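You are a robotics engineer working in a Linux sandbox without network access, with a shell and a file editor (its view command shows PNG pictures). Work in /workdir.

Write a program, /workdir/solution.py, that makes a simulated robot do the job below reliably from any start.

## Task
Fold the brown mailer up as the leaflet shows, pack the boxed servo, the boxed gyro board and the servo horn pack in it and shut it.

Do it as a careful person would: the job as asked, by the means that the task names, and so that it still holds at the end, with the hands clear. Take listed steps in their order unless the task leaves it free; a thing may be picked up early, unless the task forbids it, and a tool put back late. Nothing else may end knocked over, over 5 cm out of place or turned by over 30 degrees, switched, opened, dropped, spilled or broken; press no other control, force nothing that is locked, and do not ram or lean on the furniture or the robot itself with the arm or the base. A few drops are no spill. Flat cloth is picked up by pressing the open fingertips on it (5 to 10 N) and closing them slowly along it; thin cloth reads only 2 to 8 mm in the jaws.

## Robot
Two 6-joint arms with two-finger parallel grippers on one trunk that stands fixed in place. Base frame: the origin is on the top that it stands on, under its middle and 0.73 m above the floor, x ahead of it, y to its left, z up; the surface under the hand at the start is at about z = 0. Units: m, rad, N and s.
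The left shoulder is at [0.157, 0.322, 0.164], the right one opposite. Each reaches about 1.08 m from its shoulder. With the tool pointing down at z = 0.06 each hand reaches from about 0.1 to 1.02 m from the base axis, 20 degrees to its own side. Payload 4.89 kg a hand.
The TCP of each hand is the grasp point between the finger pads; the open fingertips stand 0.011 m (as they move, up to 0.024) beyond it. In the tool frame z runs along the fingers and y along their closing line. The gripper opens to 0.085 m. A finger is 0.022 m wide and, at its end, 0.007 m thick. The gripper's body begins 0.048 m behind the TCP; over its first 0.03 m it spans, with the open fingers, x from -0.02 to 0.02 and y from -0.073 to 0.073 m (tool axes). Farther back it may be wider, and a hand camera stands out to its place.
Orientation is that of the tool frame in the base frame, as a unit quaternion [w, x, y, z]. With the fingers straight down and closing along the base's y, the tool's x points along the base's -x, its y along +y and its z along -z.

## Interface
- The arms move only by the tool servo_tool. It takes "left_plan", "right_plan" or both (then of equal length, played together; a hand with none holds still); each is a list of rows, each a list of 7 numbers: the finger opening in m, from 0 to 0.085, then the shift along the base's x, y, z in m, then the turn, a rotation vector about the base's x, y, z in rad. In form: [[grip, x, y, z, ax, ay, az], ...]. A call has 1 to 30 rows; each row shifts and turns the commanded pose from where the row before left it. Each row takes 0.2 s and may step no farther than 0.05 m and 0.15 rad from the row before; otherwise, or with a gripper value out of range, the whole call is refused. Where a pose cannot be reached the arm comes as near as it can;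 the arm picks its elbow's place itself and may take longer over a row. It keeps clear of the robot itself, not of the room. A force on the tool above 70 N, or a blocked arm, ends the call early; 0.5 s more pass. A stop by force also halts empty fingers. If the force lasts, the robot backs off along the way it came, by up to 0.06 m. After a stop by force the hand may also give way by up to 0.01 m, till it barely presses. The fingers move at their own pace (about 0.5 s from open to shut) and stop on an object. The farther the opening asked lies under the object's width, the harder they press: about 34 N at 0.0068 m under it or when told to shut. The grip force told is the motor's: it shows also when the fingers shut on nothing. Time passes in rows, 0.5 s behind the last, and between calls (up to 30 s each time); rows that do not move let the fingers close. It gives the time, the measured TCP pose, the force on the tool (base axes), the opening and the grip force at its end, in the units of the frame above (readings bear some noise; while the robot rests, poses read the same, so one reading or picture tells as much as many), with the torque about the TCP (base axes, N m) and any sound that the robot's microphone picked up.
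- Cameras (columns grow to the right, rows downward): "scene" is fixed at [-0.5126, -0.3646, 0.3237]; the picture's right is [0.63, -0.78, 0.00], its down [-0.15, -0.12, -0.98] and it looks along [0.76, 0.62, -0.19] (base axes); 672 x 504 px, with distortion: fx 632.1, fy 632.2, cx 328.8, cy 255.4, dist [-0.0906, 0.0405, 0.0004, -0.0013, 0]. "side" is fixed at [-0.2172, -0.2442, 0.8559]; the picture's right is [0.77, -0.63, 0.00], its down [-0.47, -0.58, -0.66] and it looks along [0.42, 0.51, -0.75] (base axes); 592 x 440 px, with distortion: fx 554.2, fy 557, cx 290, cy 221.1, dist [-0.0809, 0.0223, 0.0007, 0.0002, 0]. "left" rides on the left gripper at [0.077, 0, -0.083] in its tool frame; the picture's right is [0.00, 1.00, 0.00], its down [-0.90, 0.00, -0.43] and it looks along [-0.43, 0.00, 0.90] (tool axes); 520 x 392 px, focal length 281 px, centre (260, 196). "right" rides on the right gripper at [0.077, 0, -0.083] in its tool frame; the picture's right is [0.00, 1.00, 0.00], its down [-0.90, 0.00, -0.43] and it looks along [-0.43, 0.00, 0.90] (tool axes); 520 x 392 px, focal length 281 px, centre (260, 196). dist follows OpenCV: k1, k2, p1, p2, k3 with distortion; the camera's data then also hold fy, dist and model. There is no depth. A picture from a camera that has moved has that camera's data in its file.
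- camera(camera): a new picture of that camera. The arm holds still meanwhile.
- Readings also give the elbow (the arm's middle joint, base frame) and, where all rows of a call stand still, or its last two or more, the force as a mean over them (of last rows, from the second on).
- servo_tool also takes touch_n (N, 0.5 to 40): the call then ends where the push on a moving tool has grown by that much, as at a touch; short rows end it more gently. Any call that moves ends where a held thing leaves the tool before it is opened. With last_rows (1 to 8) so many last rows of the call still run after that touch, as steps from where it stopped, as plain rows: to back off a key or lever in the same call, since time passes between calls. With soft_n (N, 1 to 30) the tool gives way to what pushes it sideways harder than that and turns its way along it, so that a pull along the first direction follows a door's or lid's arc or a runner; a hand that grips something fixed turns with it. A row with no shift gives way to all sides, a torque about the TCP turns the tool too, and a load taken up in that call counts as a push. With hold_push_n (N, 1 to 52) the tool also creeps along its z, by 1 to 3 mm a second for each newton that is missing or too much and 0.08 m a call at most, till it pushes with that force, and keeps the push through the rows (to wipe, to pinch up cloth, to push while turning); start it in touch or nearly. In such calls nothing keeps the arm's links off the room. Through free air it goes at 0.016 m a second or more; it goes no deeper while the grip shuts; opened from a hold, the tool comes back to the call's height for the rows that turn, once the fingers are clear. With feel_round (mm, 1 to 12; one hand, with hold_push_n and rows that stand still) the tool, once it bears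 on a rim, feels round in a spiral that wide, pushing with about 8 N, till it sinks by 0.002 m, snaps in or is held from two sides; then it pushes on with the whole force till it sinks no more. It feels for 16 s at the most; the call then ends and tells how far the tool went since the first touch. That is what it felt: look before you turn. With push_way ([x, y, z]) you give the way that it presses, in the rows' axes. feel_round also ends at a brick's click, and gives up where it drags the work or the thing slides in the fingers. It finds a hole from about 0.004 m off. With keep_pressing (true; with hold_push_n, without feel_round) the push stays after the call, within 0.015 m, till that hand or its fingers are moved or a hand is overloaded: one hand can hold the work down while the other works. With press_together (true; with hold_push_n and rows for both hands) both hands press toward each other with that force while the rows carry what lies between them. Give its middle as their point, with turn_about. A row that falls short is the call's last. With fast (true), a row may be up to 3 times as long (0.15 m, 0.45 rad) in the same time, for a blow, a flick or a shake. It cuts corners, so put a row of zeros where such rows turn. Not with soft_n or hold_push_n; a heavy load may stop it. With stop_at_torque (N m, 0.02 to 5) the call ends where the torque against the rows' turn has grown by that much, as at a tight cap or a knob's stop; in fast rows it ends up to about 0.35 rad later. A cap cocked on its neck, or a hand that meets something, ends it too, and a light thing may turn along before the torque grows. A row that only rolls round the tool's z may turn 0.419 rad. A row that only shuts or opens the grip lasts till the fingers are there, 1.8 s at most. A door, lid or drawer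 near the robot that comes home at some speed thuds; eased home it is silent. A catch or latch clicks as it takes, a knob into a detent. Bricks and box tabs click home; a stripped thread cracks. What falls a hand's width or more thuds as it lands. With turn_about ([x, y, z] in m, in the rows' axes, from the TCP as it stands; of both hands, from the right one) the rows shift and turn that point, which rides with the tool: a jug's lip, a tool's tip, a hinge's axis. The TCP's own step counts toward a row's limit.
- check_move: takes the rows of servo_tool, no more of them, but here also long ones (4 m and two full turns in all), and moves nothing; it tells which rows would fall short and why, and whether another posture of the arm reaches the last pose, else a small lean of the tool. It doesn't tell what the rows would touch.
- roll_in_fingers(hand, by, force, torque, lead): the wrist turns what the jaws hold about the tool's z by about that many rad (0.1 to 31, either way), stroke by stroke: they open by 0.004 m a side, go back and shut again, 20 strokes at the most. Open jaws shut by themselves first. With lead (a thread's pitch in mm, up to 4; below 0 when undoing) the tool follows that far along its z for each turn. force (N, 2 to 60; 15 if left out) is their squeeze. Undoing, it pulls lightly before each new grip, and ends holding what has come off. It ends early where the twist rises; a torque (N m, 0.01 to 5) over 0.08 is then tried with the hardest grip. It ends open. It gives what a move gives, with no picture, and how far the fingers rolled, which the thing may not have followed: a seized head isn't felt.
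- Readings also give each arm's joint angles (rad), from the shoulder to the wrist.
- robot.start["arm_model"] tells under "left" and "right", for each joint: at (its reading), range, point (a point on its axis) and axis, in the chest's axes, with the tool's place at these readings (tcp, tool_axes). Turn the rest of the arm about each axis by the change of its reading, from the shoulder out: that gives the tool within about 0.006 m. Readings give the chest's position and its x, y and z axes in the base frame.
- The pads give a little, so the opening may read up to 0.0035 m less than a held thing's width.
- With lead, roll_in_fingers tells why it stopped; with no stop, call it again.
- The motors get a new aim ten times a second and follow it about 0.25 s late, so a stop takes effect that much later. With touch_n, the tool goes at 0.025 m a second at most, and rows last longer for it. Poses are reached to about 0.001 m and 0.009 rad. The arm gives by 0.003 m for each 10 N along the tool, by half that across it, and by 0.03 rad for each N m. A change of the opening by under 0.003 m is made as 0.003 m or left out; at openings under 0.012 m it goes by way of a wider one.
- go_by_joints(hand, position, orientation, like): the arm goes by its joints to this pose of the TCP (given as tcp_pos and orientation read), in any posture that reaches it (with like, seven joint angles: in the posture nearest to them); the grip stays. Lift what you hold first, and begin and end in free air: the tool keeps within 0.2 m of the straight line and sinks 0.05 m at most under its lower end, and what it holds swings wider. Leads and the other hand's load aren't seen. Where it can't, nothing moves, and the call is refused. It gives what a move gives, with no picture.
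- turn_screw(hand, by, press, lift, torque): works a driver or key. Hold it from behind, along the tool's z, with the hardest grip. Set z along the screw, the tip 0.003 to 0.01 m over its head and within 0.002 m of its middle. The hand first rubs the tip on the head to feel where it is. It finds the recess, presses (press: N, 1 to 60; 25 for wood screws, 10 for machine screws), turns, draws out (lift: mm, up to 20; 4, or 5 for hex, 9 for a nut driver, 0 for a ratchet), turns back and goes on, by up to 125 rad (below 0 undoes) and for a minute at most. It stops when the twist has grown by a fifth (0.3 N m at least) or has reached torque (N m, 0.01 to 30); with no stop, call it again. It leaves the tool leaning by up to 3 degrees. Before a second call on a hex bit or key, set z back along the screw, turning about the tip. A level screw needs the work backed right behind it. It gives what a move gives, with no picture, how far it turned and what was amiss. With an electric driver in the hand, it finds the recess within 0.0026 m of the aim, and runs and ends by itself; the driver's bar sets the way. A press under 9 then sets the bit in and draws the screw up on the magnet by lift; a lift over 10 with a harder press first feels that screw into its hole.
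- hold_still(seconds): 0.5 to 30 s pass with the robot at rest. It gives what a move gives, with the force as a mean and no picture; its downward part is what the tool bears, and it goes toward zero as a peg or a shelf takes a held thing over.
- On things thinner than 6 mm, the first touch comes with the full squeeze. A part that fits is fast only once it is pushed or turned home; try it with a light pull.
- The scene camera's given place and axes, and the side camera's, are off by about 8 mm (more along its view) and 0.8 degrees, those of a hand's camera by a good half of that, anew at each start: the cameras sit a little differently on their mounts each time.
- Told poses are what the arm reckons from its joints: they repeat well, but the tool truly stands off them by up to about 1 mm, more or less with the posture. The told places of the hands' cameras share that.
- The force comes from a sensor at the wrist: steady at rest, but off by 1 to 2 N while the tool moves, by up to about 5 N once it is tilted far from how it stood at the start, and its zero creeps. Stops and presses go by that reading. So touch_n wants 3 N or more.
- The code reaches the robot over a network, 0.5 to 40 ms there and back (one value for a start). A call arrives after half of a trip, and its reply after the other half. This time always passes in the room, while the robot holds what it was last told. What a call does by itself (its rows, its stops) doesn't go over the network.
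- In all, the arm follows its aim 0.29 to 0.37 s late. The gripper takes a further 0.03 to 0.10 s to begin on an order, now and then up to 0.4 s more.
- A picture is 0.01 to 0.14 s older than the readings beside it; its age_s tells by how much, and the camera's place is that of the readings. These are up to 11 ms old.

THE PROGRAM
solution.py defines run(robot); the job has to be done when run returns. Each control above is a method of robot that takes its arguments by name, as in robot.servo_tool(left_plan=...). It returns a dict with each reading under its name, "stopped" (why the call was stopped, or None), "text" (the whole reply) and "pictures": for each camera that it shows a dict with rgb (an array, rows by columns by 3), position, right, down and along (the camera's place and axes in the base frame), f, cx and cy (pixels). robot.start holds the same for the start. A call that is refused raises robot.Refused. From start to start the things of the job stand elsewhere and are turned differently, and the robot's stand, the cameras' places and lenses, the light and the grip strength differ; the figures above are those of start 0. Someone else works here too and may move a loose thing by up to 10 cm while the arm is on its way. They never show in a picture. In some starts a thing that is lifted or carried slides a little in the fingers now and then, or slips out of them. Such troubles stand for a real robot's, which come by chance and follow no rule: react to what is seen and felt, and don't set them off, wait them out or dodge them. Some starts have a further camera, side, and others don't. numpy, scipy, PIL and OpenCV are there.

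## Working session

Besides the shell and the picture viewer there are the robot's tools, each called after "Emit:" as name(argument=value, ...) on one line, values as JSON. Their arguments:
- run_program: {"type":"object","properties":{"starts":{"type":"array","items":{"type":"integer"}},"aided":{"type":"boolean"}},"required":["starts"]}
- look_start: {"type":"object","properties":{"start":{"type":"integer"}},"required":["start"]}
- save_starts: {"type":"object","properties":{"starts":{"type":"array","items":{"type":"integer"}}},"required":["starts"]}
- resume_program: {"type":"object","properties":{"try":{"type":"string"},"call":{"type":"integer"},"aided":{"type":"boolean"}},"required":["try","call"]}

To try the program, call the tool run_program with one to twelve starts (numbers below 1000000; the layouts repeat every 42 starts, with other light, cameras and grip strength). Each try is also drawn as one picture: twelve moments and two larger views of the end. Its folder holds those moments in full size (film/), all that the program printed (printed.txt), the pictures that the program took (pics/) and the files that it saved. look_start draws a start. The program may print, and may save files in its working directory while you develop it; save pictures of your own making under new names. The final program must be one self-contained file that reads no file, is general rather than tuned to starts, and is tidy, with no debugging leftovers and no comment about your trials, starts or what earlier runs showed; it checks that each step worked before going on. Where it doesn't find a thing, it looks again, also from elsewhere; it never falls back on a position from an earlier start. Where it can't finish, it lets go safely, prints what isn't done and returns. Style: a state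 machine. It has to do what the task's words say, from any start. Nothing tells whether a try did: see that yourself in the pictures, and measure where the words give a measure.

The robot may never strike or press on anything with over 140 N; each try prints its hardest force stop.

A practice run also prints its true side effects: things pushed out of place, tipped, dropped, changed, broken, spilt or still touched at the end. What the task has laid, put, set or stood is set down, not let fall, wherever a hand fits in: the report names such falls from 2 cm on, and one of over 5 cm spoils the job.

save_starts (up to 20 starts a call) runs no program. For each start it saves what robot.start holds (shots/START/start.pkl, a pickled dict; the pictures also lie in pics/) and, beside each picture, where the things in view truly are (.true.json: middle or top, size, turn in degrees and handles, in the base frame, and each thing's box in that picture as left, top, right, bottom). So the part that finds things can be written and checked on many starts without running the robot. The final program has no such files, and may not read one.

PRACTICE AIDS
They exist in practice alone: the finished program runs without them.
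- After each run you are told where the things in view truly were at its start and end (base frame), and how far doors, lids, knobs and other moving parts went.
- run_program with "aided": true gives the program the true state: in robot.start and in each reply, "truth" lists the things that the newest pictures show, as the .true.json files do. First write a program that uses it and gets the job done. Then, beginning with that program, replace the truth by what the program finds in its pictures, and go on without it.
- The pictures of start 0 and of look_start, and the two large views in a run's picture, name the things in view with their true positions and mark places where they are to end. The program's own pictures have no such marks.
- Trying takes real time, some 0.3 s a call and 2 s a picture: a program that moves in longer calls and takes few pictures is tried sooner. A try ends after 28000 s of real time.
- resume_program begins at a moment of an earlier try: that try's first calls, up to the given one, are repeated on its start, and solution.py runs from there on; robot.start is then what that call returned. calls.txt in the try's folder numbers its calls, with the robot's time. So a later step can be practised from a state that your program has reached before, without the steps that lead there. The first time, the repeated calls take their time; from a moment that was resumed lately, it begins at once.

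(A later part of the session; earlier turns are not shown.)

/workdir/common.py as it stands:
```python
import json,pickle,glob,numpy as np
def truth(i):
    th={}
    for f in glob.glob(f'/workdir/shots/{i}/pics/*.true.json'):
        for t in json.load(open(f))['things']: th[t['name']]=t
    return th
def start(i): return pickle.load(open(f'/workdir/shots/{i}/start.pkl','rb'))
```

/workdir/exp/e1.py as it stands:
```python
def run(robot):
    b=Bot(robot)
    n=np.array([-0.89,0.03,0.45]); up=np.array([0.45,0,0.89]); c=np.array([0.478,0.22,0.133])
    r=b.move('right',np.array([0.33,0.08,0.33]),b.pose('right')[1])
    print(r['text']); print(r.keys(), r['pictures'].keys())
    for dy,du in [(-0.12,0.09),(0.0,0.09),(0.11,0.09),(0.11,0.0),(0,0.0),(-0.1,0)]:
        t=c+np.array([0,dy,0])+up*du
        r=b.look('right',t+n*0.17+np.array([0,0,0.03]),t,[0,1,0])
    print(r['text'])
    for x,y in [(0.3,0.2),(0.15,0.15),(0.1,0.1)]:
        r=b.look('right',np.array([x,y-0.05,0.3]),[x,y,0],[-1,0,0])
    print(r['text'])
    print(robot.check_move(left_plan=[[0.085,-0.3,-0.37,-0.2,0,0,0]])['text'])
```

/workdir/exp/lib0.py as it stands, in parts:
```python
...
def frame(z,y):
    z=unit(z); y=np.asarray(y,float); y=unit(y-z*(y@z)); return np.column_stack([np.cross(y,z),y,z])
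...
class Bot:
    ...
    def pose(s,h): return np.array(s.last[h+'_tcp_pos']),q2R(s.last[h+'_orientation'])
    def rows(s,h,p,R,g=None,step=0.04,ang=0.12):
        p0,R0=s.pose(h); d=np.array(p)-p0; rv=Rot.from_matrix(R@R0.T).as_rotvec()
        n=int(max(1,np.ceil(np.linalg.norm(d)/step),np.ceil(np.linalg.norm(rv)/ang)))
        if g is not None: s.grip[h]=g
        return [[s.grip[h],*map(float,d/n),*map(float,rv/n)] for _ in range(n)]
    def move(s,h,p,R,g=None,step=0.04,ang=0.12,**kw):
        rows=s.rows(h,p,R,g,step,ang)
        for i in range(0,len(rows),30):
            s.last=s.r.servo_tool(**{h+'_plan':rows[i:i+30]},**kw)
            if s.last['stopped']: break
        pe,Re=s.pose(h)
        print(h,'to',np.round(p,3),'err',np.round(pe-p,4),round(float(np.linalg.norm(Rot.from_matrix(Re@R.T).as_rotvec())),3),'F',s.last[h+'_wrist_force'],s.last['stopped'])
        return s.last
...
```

View /workdir/v/leaf.png

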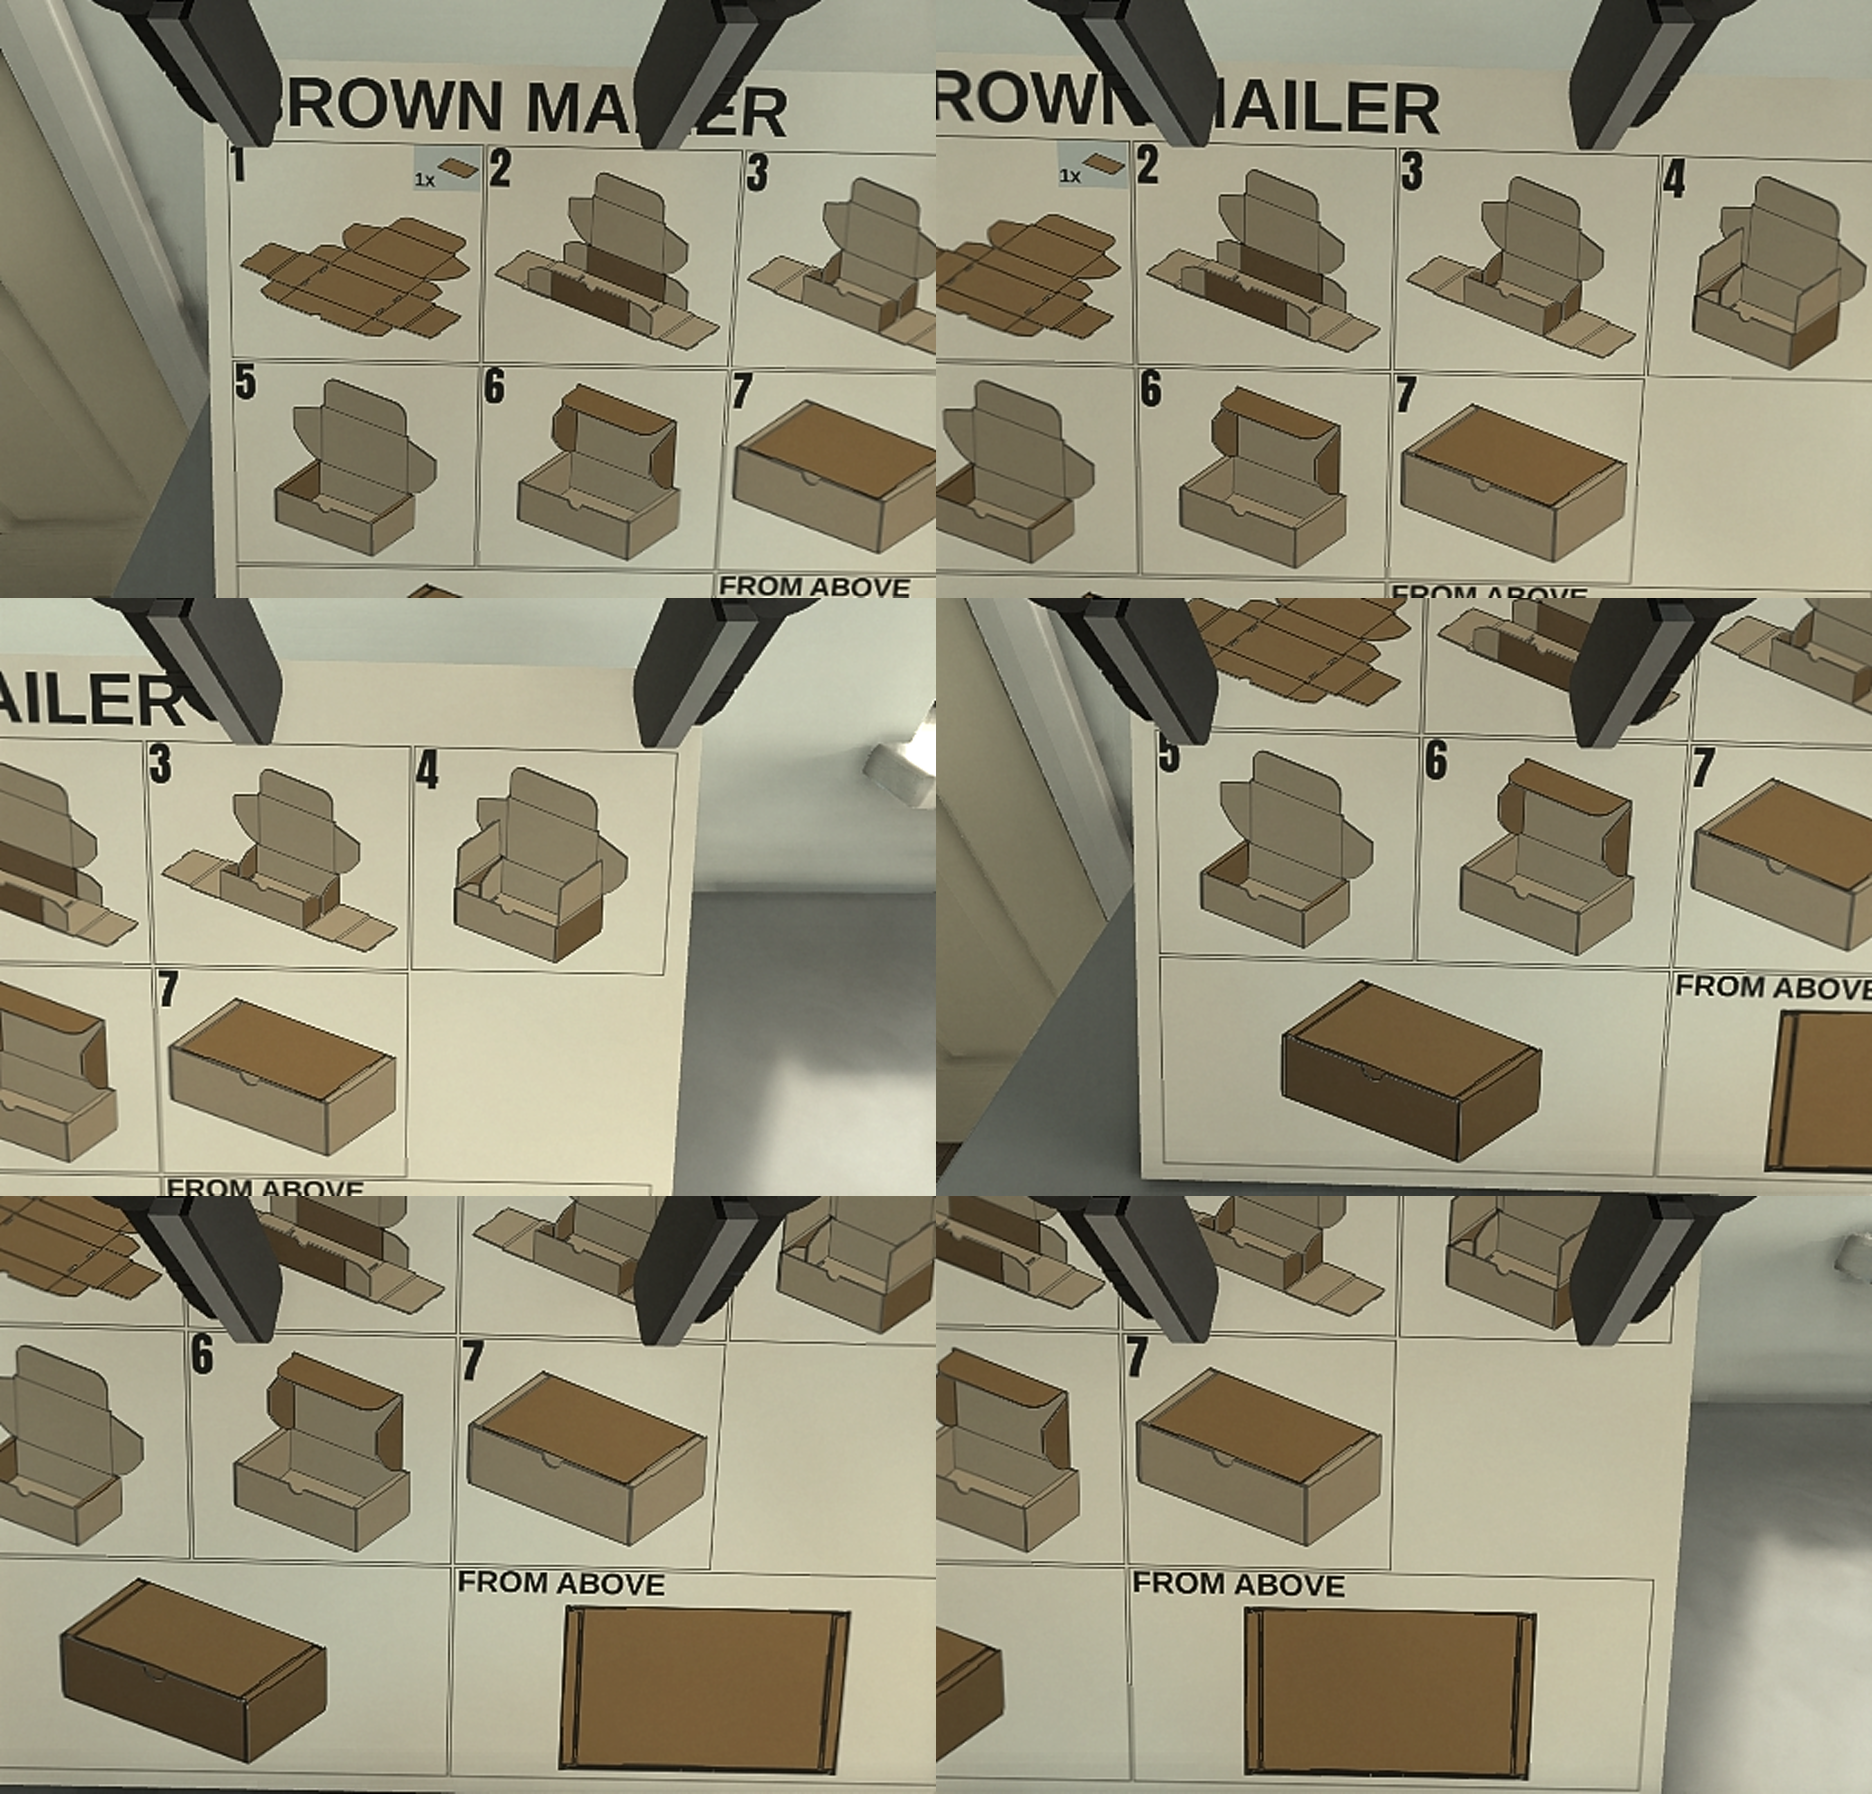

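```bash
cd /workdir; python3 - <<'E'
import cv2,glob,numpy as np
fs=sorted(f for f in glob.glob('runs/004_start0/pics/*right.png'))
ims=[cv2.resize(np.clip(cv2.imread(f)*1.4,0,255).astype(np.uint8),None,fx=1.8,fy=1.8,interpolation=cv2.INTER_CUBIC) for f in fs[-3:-1]]
cv2.imwrite('v/a.png',np.hstack(ims))
E
python3 - <<'E'
from common import *
# geometry of all parts in the mailer frame
from collections import defaultdict
acc=defaultdict(list)
for i in range(42):
    th=truth(i)
    if 'brown mailer' not in th: continue
    m=th['brown mailer']; ax=None
    for n,t in th.items():
        if n.startswith('brown mailer ') and 'axis' in t: pass
    a=np.radians(m['yaw']); R=np.array([[np.cos(a),-np.sin(a),0],[np.sin(a),np.cos(a),0],[0,0,1]]); c=np.array(m['centre']); c[2]=0
    for n,t in th.items():
        if n.startswith('brown mailer '):
            for k in ('centre','top','pivot'):
                if k in t: acc[n,k].append(R.T@(np.array(t[k])-c))
            if 'handles' in t: acc[n,'handle'].append(R.T@(np.array(t['handles'][0])-c))
            if 'axis' in t: acc[n,'axis'].append(R.T@np.array(t['axis'])/1000)
for k in sorted(acc): print(k[0][13:].ljust(18),k[1].ljust(7),np.round(np.mean(acc[k],0)*1000,1),len(acc[k]))
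E
```

```text
back wall          axis    [ 1. -0.  0.] 23
back wall          centre  [ 0.  88.2  2. ] 23
back wall          pivot   [ 0.1 56.7  2. ] 23
front wall         axis    [-1.  0.  0.] 10
front wall         centre  [ -0.1 -87.6   2. ] 10
front wall         pivot   [ -0.  -56.2   2. ] 10
inside             top     [-0.1  4.   3. ] 42
left back ear      axis    [0. 1. 0.] 26
left back ear      centre  [-114.9   86.9    2. ] 26
left back ear      handle  [-134.3   82.9    2. ] 26
left back ear      pivot   [-89.9  89.    2. ] 26
left front ear     axis    [0. 1. 0.] 11
left front ear     centre  [-115.2  -86.3    2. ] 11
left front ear     handle  [-134.5  -82.4    2. ] 11
left front ear     pivot   [-90.  -88.6   2. ] 11
left inner wall    axis    [0. 1. 0.] 22
left inner wall    centre  [-194.     0.4    2. ] 22
left inner wall    handle  [-217.5    0.5    2. ] 22
left inner wall    pivot   [-163.1    0.3    2. ] 22
left lid wing      axis    [0. 1. 0.] 35
left lid wing      centre  [-105.3  174.9    2. ] 35
left lid wing      handle  [-127.9  186.4    2. ] 35
left lid wing      pivot   [-82.  172.9   2. ] 35
left outer wall    axis    [0. 1. 0.] 17
left outer wall    centre  [-125.     0.2    2. ] 17
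left outer wall    pivot   [-93.2   0.2   2. ] 17
left wall top      axis    [0. 1. 0.] 20
left wall top      centre  [-159.9    0.4    2. ] 20
left wall top      pivot   [-156.3    0.3    2. ] 20
lid                axis    [ 1. -0.  0.] 31
lid                centre  [ -0.  174.5   2. ] 31
lid                pivot   [-1.000e-01  1.196e+02  2.000e+00] 31
right back ear     axis    [-0. -1.  0.] 28
right back ear     centre  [114.9  86.7   2. ] 28
right back ear     handle  [134.4  82.8   2. ] 28
right back ear     pivot   [89.9 88.8  2. ] 28
right front ear    axis    [-0. -1.  0.] 13
right front ear    centre  [114.7 -86.9   2. ] 13
right front ear    handle  [134.4 -83.    2. ] 13
right front ear    pivot   [ 89.6 -88.8   2. ] 13
right inner wall   axis    [-0. -1.  0.] 15
right inner wall   centre  [194.1  -0.3   2. ] 15
right inner wall   handle  [ 2.174e+02 -1.000e-01  2.000e+00] 15
right inner wall   pivot   [163.1  -0.3   2. ] 15
right lid wing     axis    [-0. -1.  0.] 30
right lid wing     centre  [105.1 174.9   2. ] 30
right lid wing     handle  [128.  186.3   2. ] 30
right lid wing     pivot   [ 81.9 172.8   2. ] 30
right outer wall   axis    [-0. -1.  0.] 15
right outer wall   centre  [1.249e+02 1.000e-01 2.000e+00] 15
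right outer wall   pivot   [93.2  0.1  2. ] 15
right wall top     axis    [-0. -1.  0.] 16
right wall top     centre  [159.9   0.    2. ] 16
right wall top     pivot   [ 1.562e+02 -1.000e-01  2.000e+00] 16
tuck flap          axis    [ 1. -0.  0.] 30
tuck flap          centre  [  0.  257.2   2. ] 30
tuck flap          handle  [ -0.  277.4   2. ] 30
tuck flap          pivot   [-1.000e-01  2.291e+02  2.000e+00] 30
```

View /workdir/v/a.png

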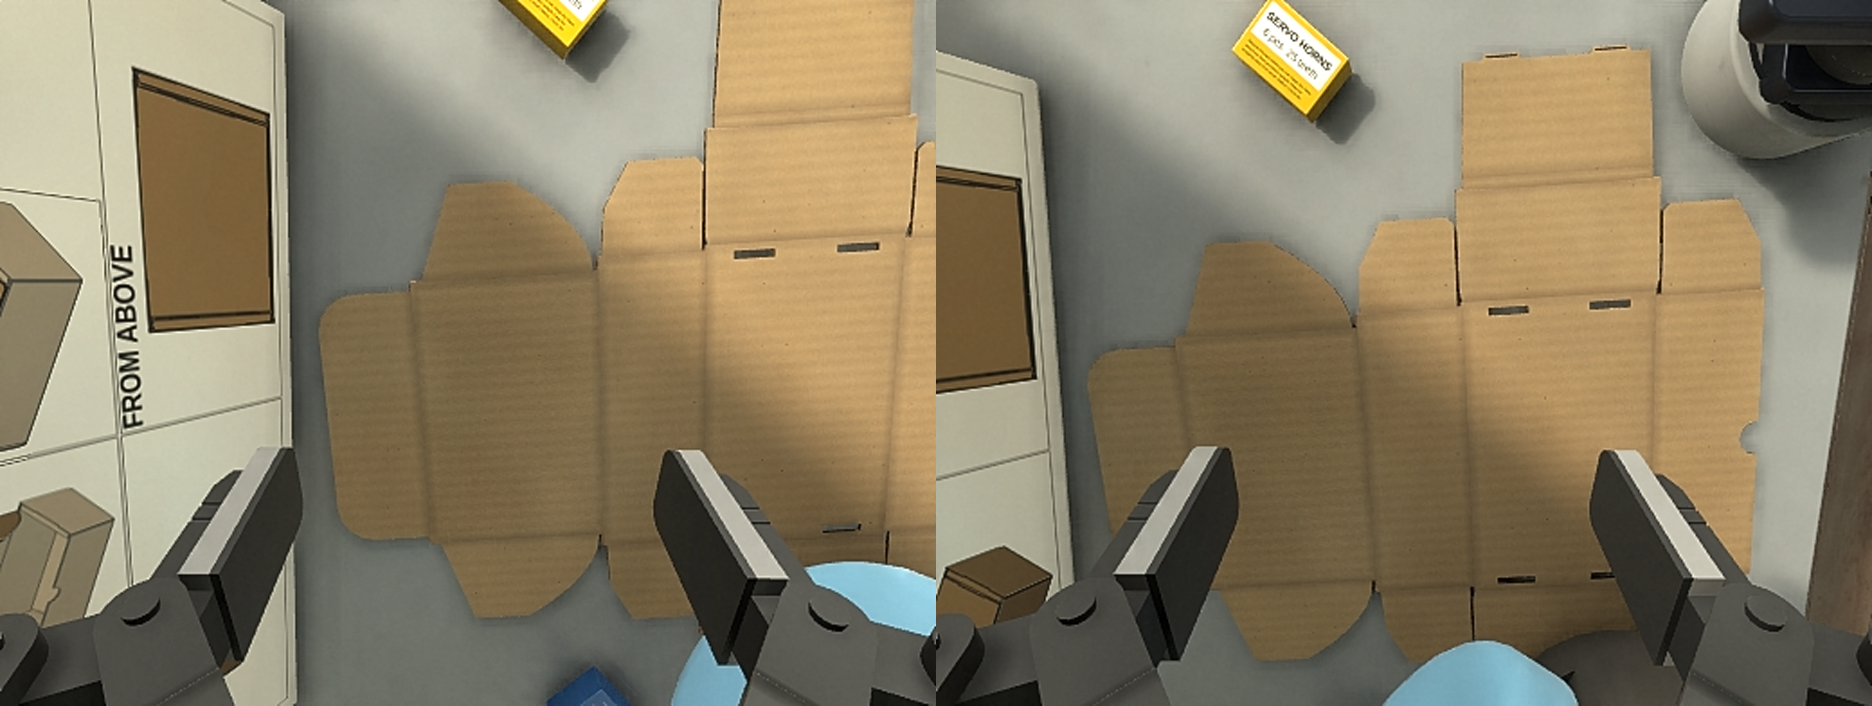

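```bash
cd /workdir; cat >> common.py <<'E'
import cv2
def loadpic(path):
    p=json.load(open(path[:-4]+'.json')); p['rgb']=cv2.imread(path)[:,:,::-1].copy(); return p
def project(p,P):
    P=np.asarray(P,float); d=P-np.array(p['position'])
    z=d@np.array(p['along']); x=d@np.array(p['right'])/z; y=d@np.array(p['down'])/z
    if 'dist' in p:
        k1,k2,p1,p2,k3=p['dist']; r2=x*x+y*y; k=1+k1*r2+k2*r2*r2+k3*r2**3
        x,y=x*k+2*p1*x*y+p2*(r2+2*x*x), y*k+p1*(r2+2*y*y)+2*p2*x*y
    return np.stack([p['cx']+p['f']*x,p['cy']+p.get('fy',p['f'])*y],-1),z
def ortho(p,c,yaw,xr,yr,res,z=0.003):
    xs=np.arange(xr[0],xr[1],res); ys=np.arange(yr[1],yr[0],-res); X,Y=np.meshgrid(xs,ys)
    P=np.stack([c[0]+np.cos(yaw)*X-np.sin(yaw)*Y,c[1]+np.sin(yaw)*X+np.cos(yaw)*Y,X*0+z],-1)
    uv,d=project(p,P); uv[d<0.01]=-9
    return cv2.remap(p['rgb'],uv[...,0].astype(np.float32),uv[...,1].astype(np.float32),cv2.INTER_CUBIC)
E
python3 - <<'E'
from common import *
p=loadpic('runs/004_start0/pics/019_right.png')
res=0.0003
o=ortho(p,(0.103,0.221),np.radians(-86),(-0.2,0.25),(-0.14,0.3),res)
o=np.clip(o*1.4,0,255).astype(np.uint8)[:,:,::-1].copy()
g=o.copy()
for x in range(-200,250,20):
    u=int((x/1000+0.2)/res); cv2.line(g,(u,0),(u,2000),(255,0,0),1); cv2.putText(o,str(x),(u+2,12),0,0.45,(0,0,255),1)
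for y in range(-140,300,20):
    v=int((0.3-y/1000)/res); cv2.line(g,(0,v),(2000,v),(255,0,0),1); cv2.putText(o,str(y),(2,v-2),0,0.45,(0,0,255),1)
cv2.imwrite('v/a.png',cv2.addWeighted(o,0.75,g,0.25,0))
E
```

```text
(no output)
```

View /workdir/v/a.png

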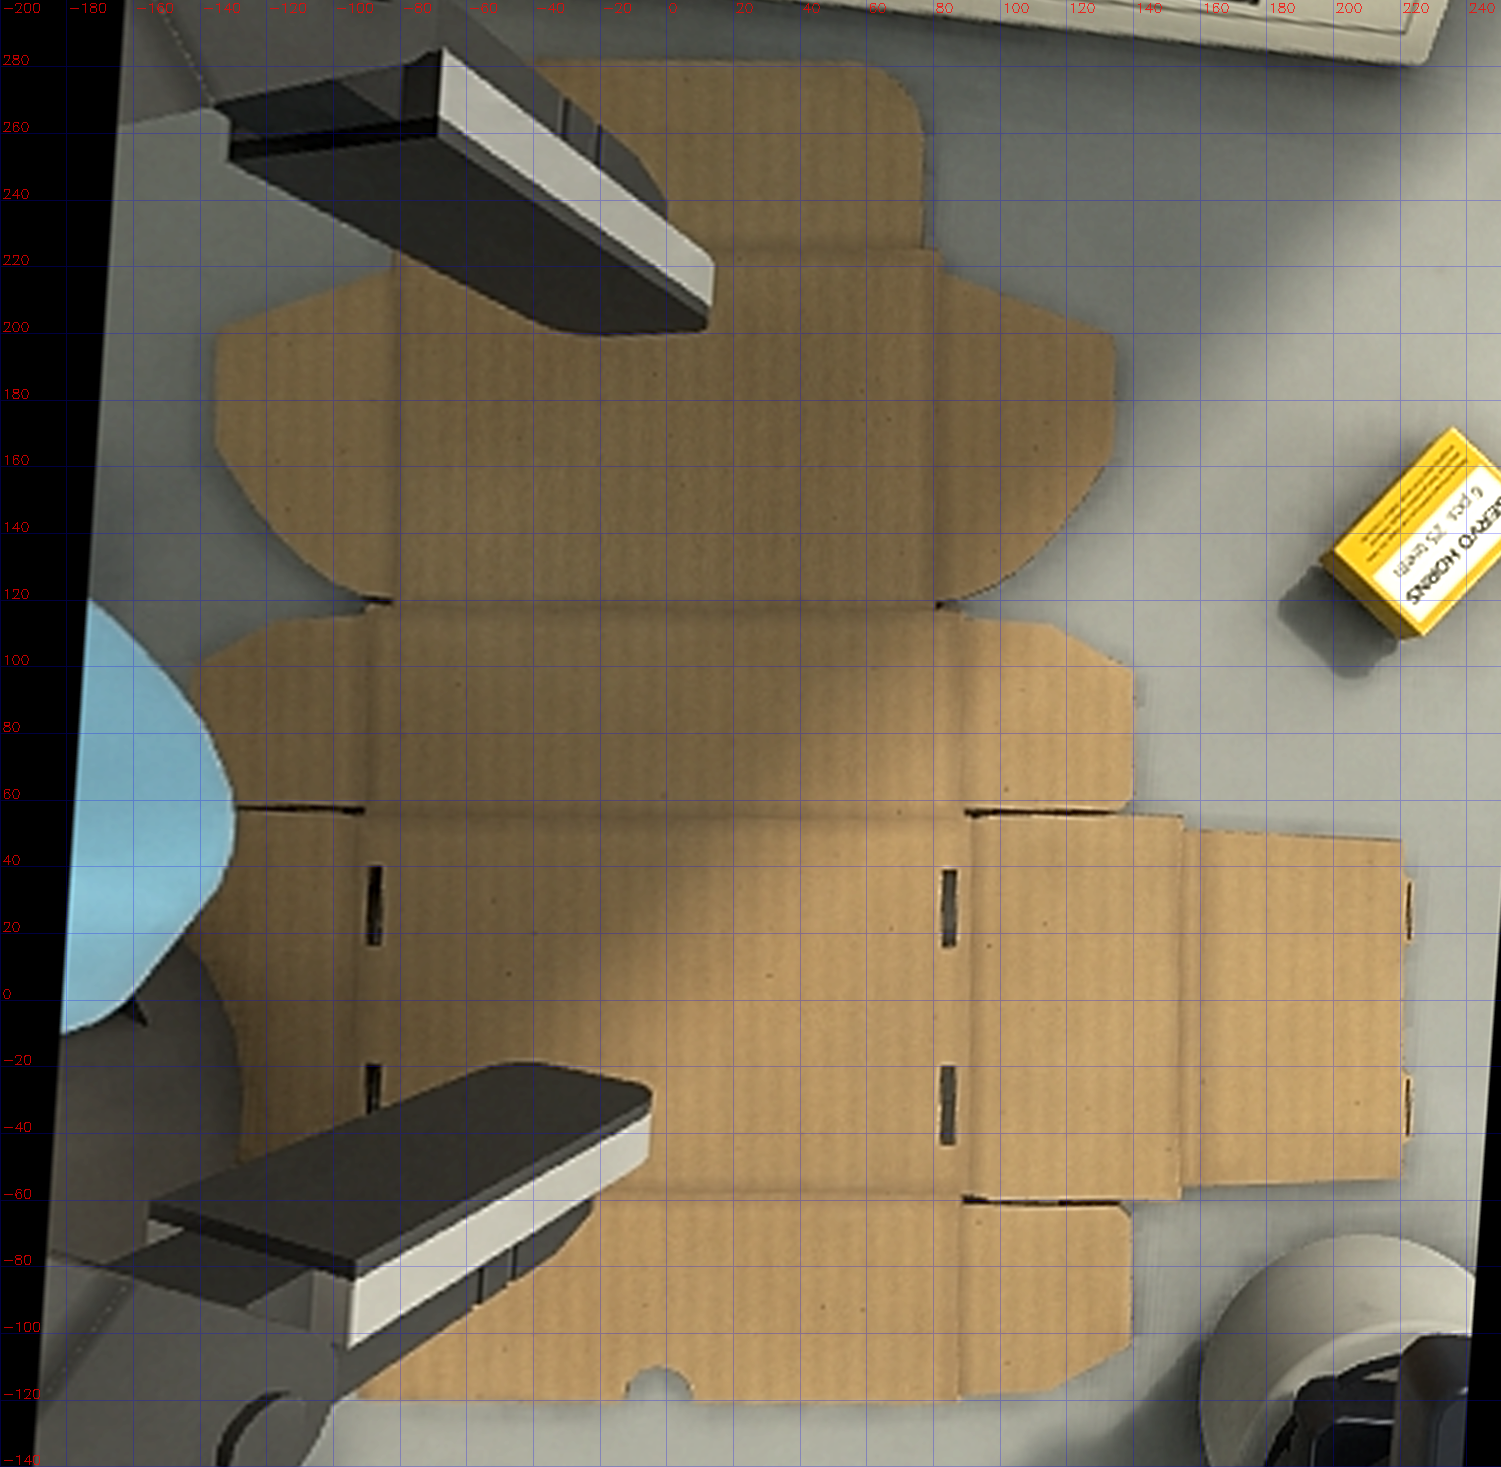

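```bash
cd /workdir; cat >> common.py <<'E'
HALF=[(0,-108.5),(7,-111.5),(10,-118.5),(90,-118.5),(90,-116.5),(117,-115),(140,-102),(140,-62),(137,-59),(137,-57.5),(156,-57.5),(156,-53.5),(222,-51),(222,51),(156,53.5),(156,57.5),(137,57.5),(137,59),(140,62),(140,102),(116,115),(90,117),(90,119.5),(84,120.5),(100,126),(113,136),(125,150),(135,166),(135,203),(82,222),(82,229),(77,229),(77,265),(75,274),(68,282),(57,285),(0,285)]
OUT=np.array(HALF+[(-x,y) for x,y in HALF[::-1]])/1000
def rot2(a): return np.array([[np.cos(a),-np.sin(a)],[np.sin(a),np.cos(a)]])
E
python3 - <<'E'
from common import *
res=0.004; xr=(-0.45,0.8); yr=(-0.95,0.75)
def px(P): P=np.asarray(P); return np.stack([(P[...,0]-xr[0])/res,(yr[1]-P[...,1])/res],-1).astype(np.int32)
tiles=[]
for i in range(42):
    s=start(i); th=truth(i)
    os_=[ortho(s['pictures'][c],(0,0),0,xr,yr,res,0) for c in ('side','scene','left','right')]
    o=os_[0].copy()
    for k in os_[1:]:
        m=o.sum(-1)==0; o[m]=k[m]
    o=np.clip(o[:,:,::-1]*1.3,0,255).astype(np.uint8).copy()
    m=th['brown mailer']; cv2.polylines(o,[px(OUT@rot2(np.radians(m['yaw'])).T+m['centre'][:2])],True,(0,255,255),1)
    for n,col in (('boxed servo',(255,0,0)),('boxed gyro board',(0,255,0)),('servo horn pack',(0,200,255)),('mailer leaflet',(255,0,255))):
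        if n in th:
            t=th[n]; b=np.array([[1,1],[1,-1],[-1,-1],[-1,1]])*np.array(t['size'][:2])/2
            cv2.polylines(o,[px(b@rot2(np.radians(t['yaw'])).T+t['centre'][:2])],True,col,1)
    for c,r in (((0,0),0.05),((0.06,0.42),0.075),((0.06,-0.42),0.075)): cv2.circle(o,tuple(map(int,px(c))),int(r/res),(0,0,255),1)
    for x in (0.2,0.4,0.6): cv2.line(o,tuple(map(int,px((x,-0.03)))),tuple(map(int,px((x,0.03)))),(0,0,255),1)
    cv2.putText(o,str(i),(5,22),0,0.8,(0,255,255),2); tiles.append(o)
B=[1,4,5,11,15,20,21,23,29,31,33,35]; A=[i for i in range(42) if i not in B]
cv2.imwrite('v/B.png',np.vstack([np.hstack([tiles[i] for i in B[k*6:k*6+6]]) for k in range(2)]))
cv2.imwrite('v/A.png',np.vstack([np.hstack([tiles[i][:330] for i in A[k*6:k*6+6]]) for k in range(5)]))
for i in A:
    th=truth(i); print(i, th.get('door lever',{}).get('pivot'), th.get('door lever',{}).get('axis'))
E
```

```text
0 [0.752, 0.722, 0.29] [-1.0, 0.0, 0.0]
2 [0.752, 0.722, 0.29] [-1.0, 0.0, 0.0]
3 [0.702, 0.772, 0.29] [-1.0, 0.0, 0.0]
6 [0.752, 0.722, 0.29] [-1.0, 0.0, 0.0]
7 None None
8 None None
9 [0.702, 0.772, 0.29] [-1.0, 0.0, 0.0]
10 None None
12 [0.752, 0.722, 0.29] [-1.0, 0.0, 0.0]
13 [0.752, 0.722, 0.29] [-1.0, 0.0, 0.0]
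14 None None
16 [0.752, 0.722, 0.29] [-1.0, 0.0, 0.0]
17 [0.752, 0.722, 0.29] [-1.0, 0.0, 0.0]
18 None None
19 None None
22 None None
24 None None
25 [0.752, 0.822, 0.29] [-1.0, 0.0, 0.0]
26 None None
27 None None
28 None None
30 None None
32 [0.702, 0.772, 0.29] [-1.0, 0.0, 0.0]
34 None None
36 [0.702, 0.772, 0.29] [-1.0, 0.0, 0.0]
37 None None
38 None None
39 [0.752, 0.722, 0.29] [-1.0, 0.0, 0.0]
40 None None
41 [0.752, 0.722, 0.29] [-1.0, 0.0, 0.0]
```

View /workdir/v/B.png

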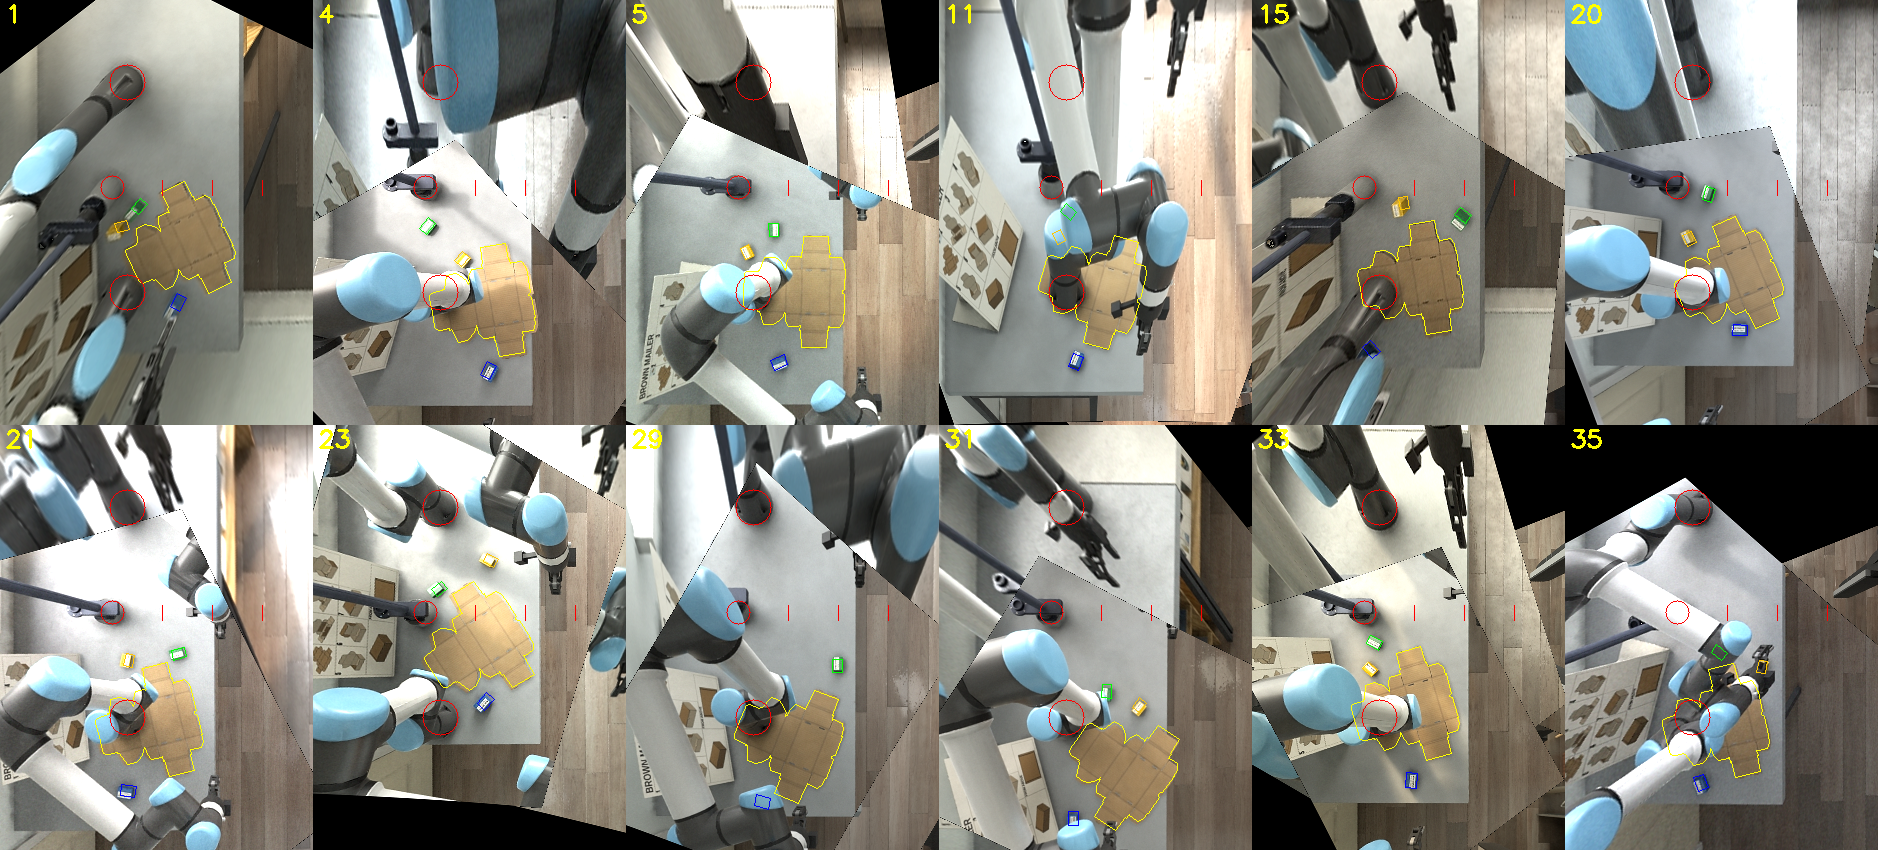

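View /workdir/v/A.png

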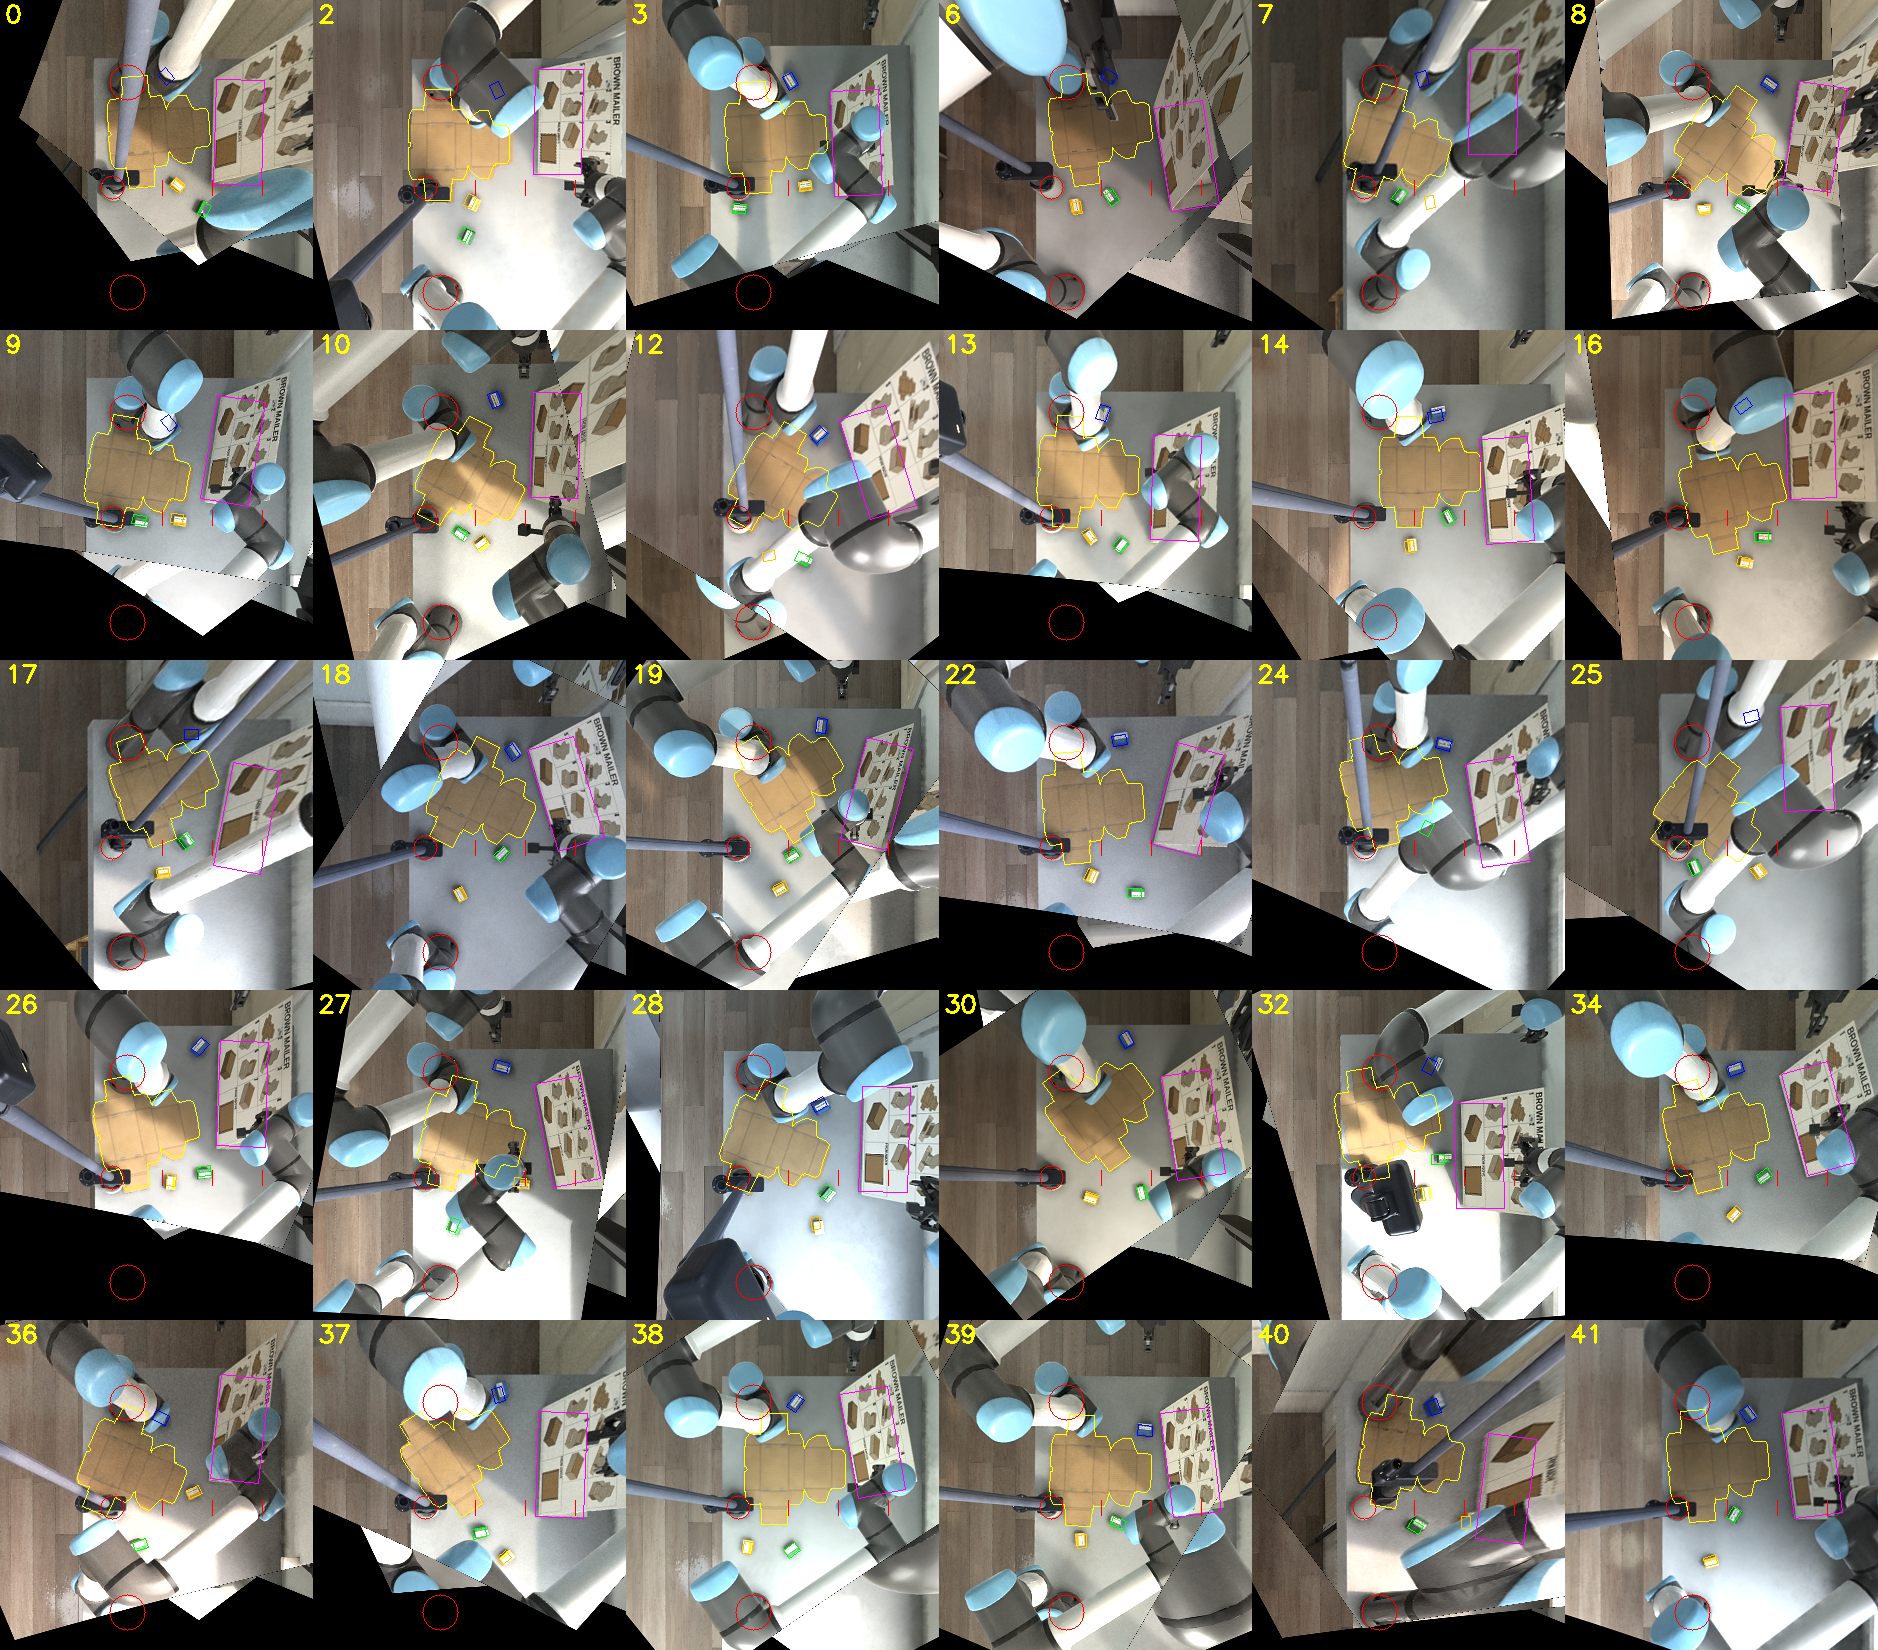

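```bash
cd /workdir; cat >> exp/lib0.py <<'E'
import time
def Rz(a): return Rot.from_rotvec([0,0,a]).as_matrix()
def Rv(v): return Rot.from_rotvec(v).as_matrix()
D=np.pi/180
TIP=0.024
def tr(res):
    t=res['truth']; t=t['things'] if isinstance(t,dict) else t
    return {x['name'].replace('brown mailer ',''):x for x in t}
def show(b,cam='side',tag=''):
    r=b.r.camera(camera=cam); t=tr(r); m=t.get('brown mailer')
    print('  TRUTH',tag,(m['centre'],m['yaw'],m['tilt']) if m else None,{k:v['now'] for k,v in t.items() if 'now' in v and abs(v['now'])>0.6 and 'switch' not in k})
    return t
def path(b,h,poses,g=None,**kw):
    p0,R0=b.pose(h); rows=[]
    if g is not None: b.grip[h]=g
    for p,R in poses:
        d=p-p0; rv=Rot.from_matrix(R@R0.T).as_rotvec()
        n=int(max(1,np.ceil(np.linalg.norm(d)/0.045),np.ceil(np.linalg.norm(rv)/0.14)))
        rows+=[[b.grip[h],*map(float,d/n),*map(float,rv/n)]]*n; p0,R0=p,R
    for i in range(0,len(rows),30):
        b.last=b.r.servo_tool(**{h+'_plan':rows[i:i+30]},**kw)
        if b.last['stopped']: break
    pe,Re=b.pose(h)
    print(h,'path err',np.round(pe-p0,4),round(float(np.linalg.norm(Rot.from_matrix(Re@R0.T).as_rotvec())),3),'F',b.last[h+'_wrist_force'],b.last['stopped'],extra(b.last))
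def extra(r):
    return [l for l in r['text'].split('\n') if not l.startswith(('t:','left_','right_','chest','left joints','right joints'))]
E
cat > exp/e2.py <<'E'
def run(robot):
    t0=time.time()
    b=Bot(robot); c=np.array([0.271,-0.088,0]); M=Rz(123*D)
    W=lambda x,y,z: c+M@np.array([x,y,z])/1000
    Rh=frame(M@[0.3,-0.45,-1],M@[1,0,0])
    if (Rh[:,0]@(M@[0,1,0]))<0: Rh=Rh@Rz(np.pi)
    Rf=frame(M@[0,0,-1],M@[0,1,0])
    if (Rf[:,0]@[0,1,0])<0: Rf=Rf@Rz(np.pi)
    print(Rh,Rf)
    b.move('left',W(30,-160,150),Rf,0.0)
    b.move('right',W(0,35,100)-Rh[:,2]*TIP,Rh,0.0)
    b.move('right',W(0,35,15)-Rh[:,2]*TIP,Rh)
    r=b.move('right',W(0,35,-5)-Rh[:,2]*TIP,Rh,step=0.004,touch_n=15); print(r['text'])
    b.move('left',W(30,-140,15)-Rf[:,2]*TIP,Rf)
    r=b.move('left',W(30,-140,-5)-Rf[:,2]*TIP,Rf,step=0.002,touch_n=4); print(r['text'])
    p,_=b.pose('left'); z0=p[2]
    r=b.move('left',p+[0,0,0.0012],Rf); r=robot.hold_still(seconds=0.5); b.last=r; print(r['text'])
    p,_=b.pose('left')
    r=b.move('left',p+M@[0,0.025,0],Rf,step=0.002,touch_n=5); print(r['text'])
    show(b)
    p,_=b.pose('left'); print('contact',M.T@(p-c))
    L=0.062
    for a0,a1 in ((0,10),(10,20),(20,35)):
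        path(b,'left',[(p+M@[0,L*(1-np.cos(a*D)),L*np.sin(a*D)],Rf) for a in np.linspace(a0,a1,5)[1:]])
        show(b)
    show(b,'left')
    b.move('left',b.pose('left')[0]+M@[0,-0.04,0.0],Rf)
    show(b); show(b,'scene')
    print(time.time()-t0)
E
cat exp/lib0.py exp/e2.py > solution.py
```

```text
(no output)
```

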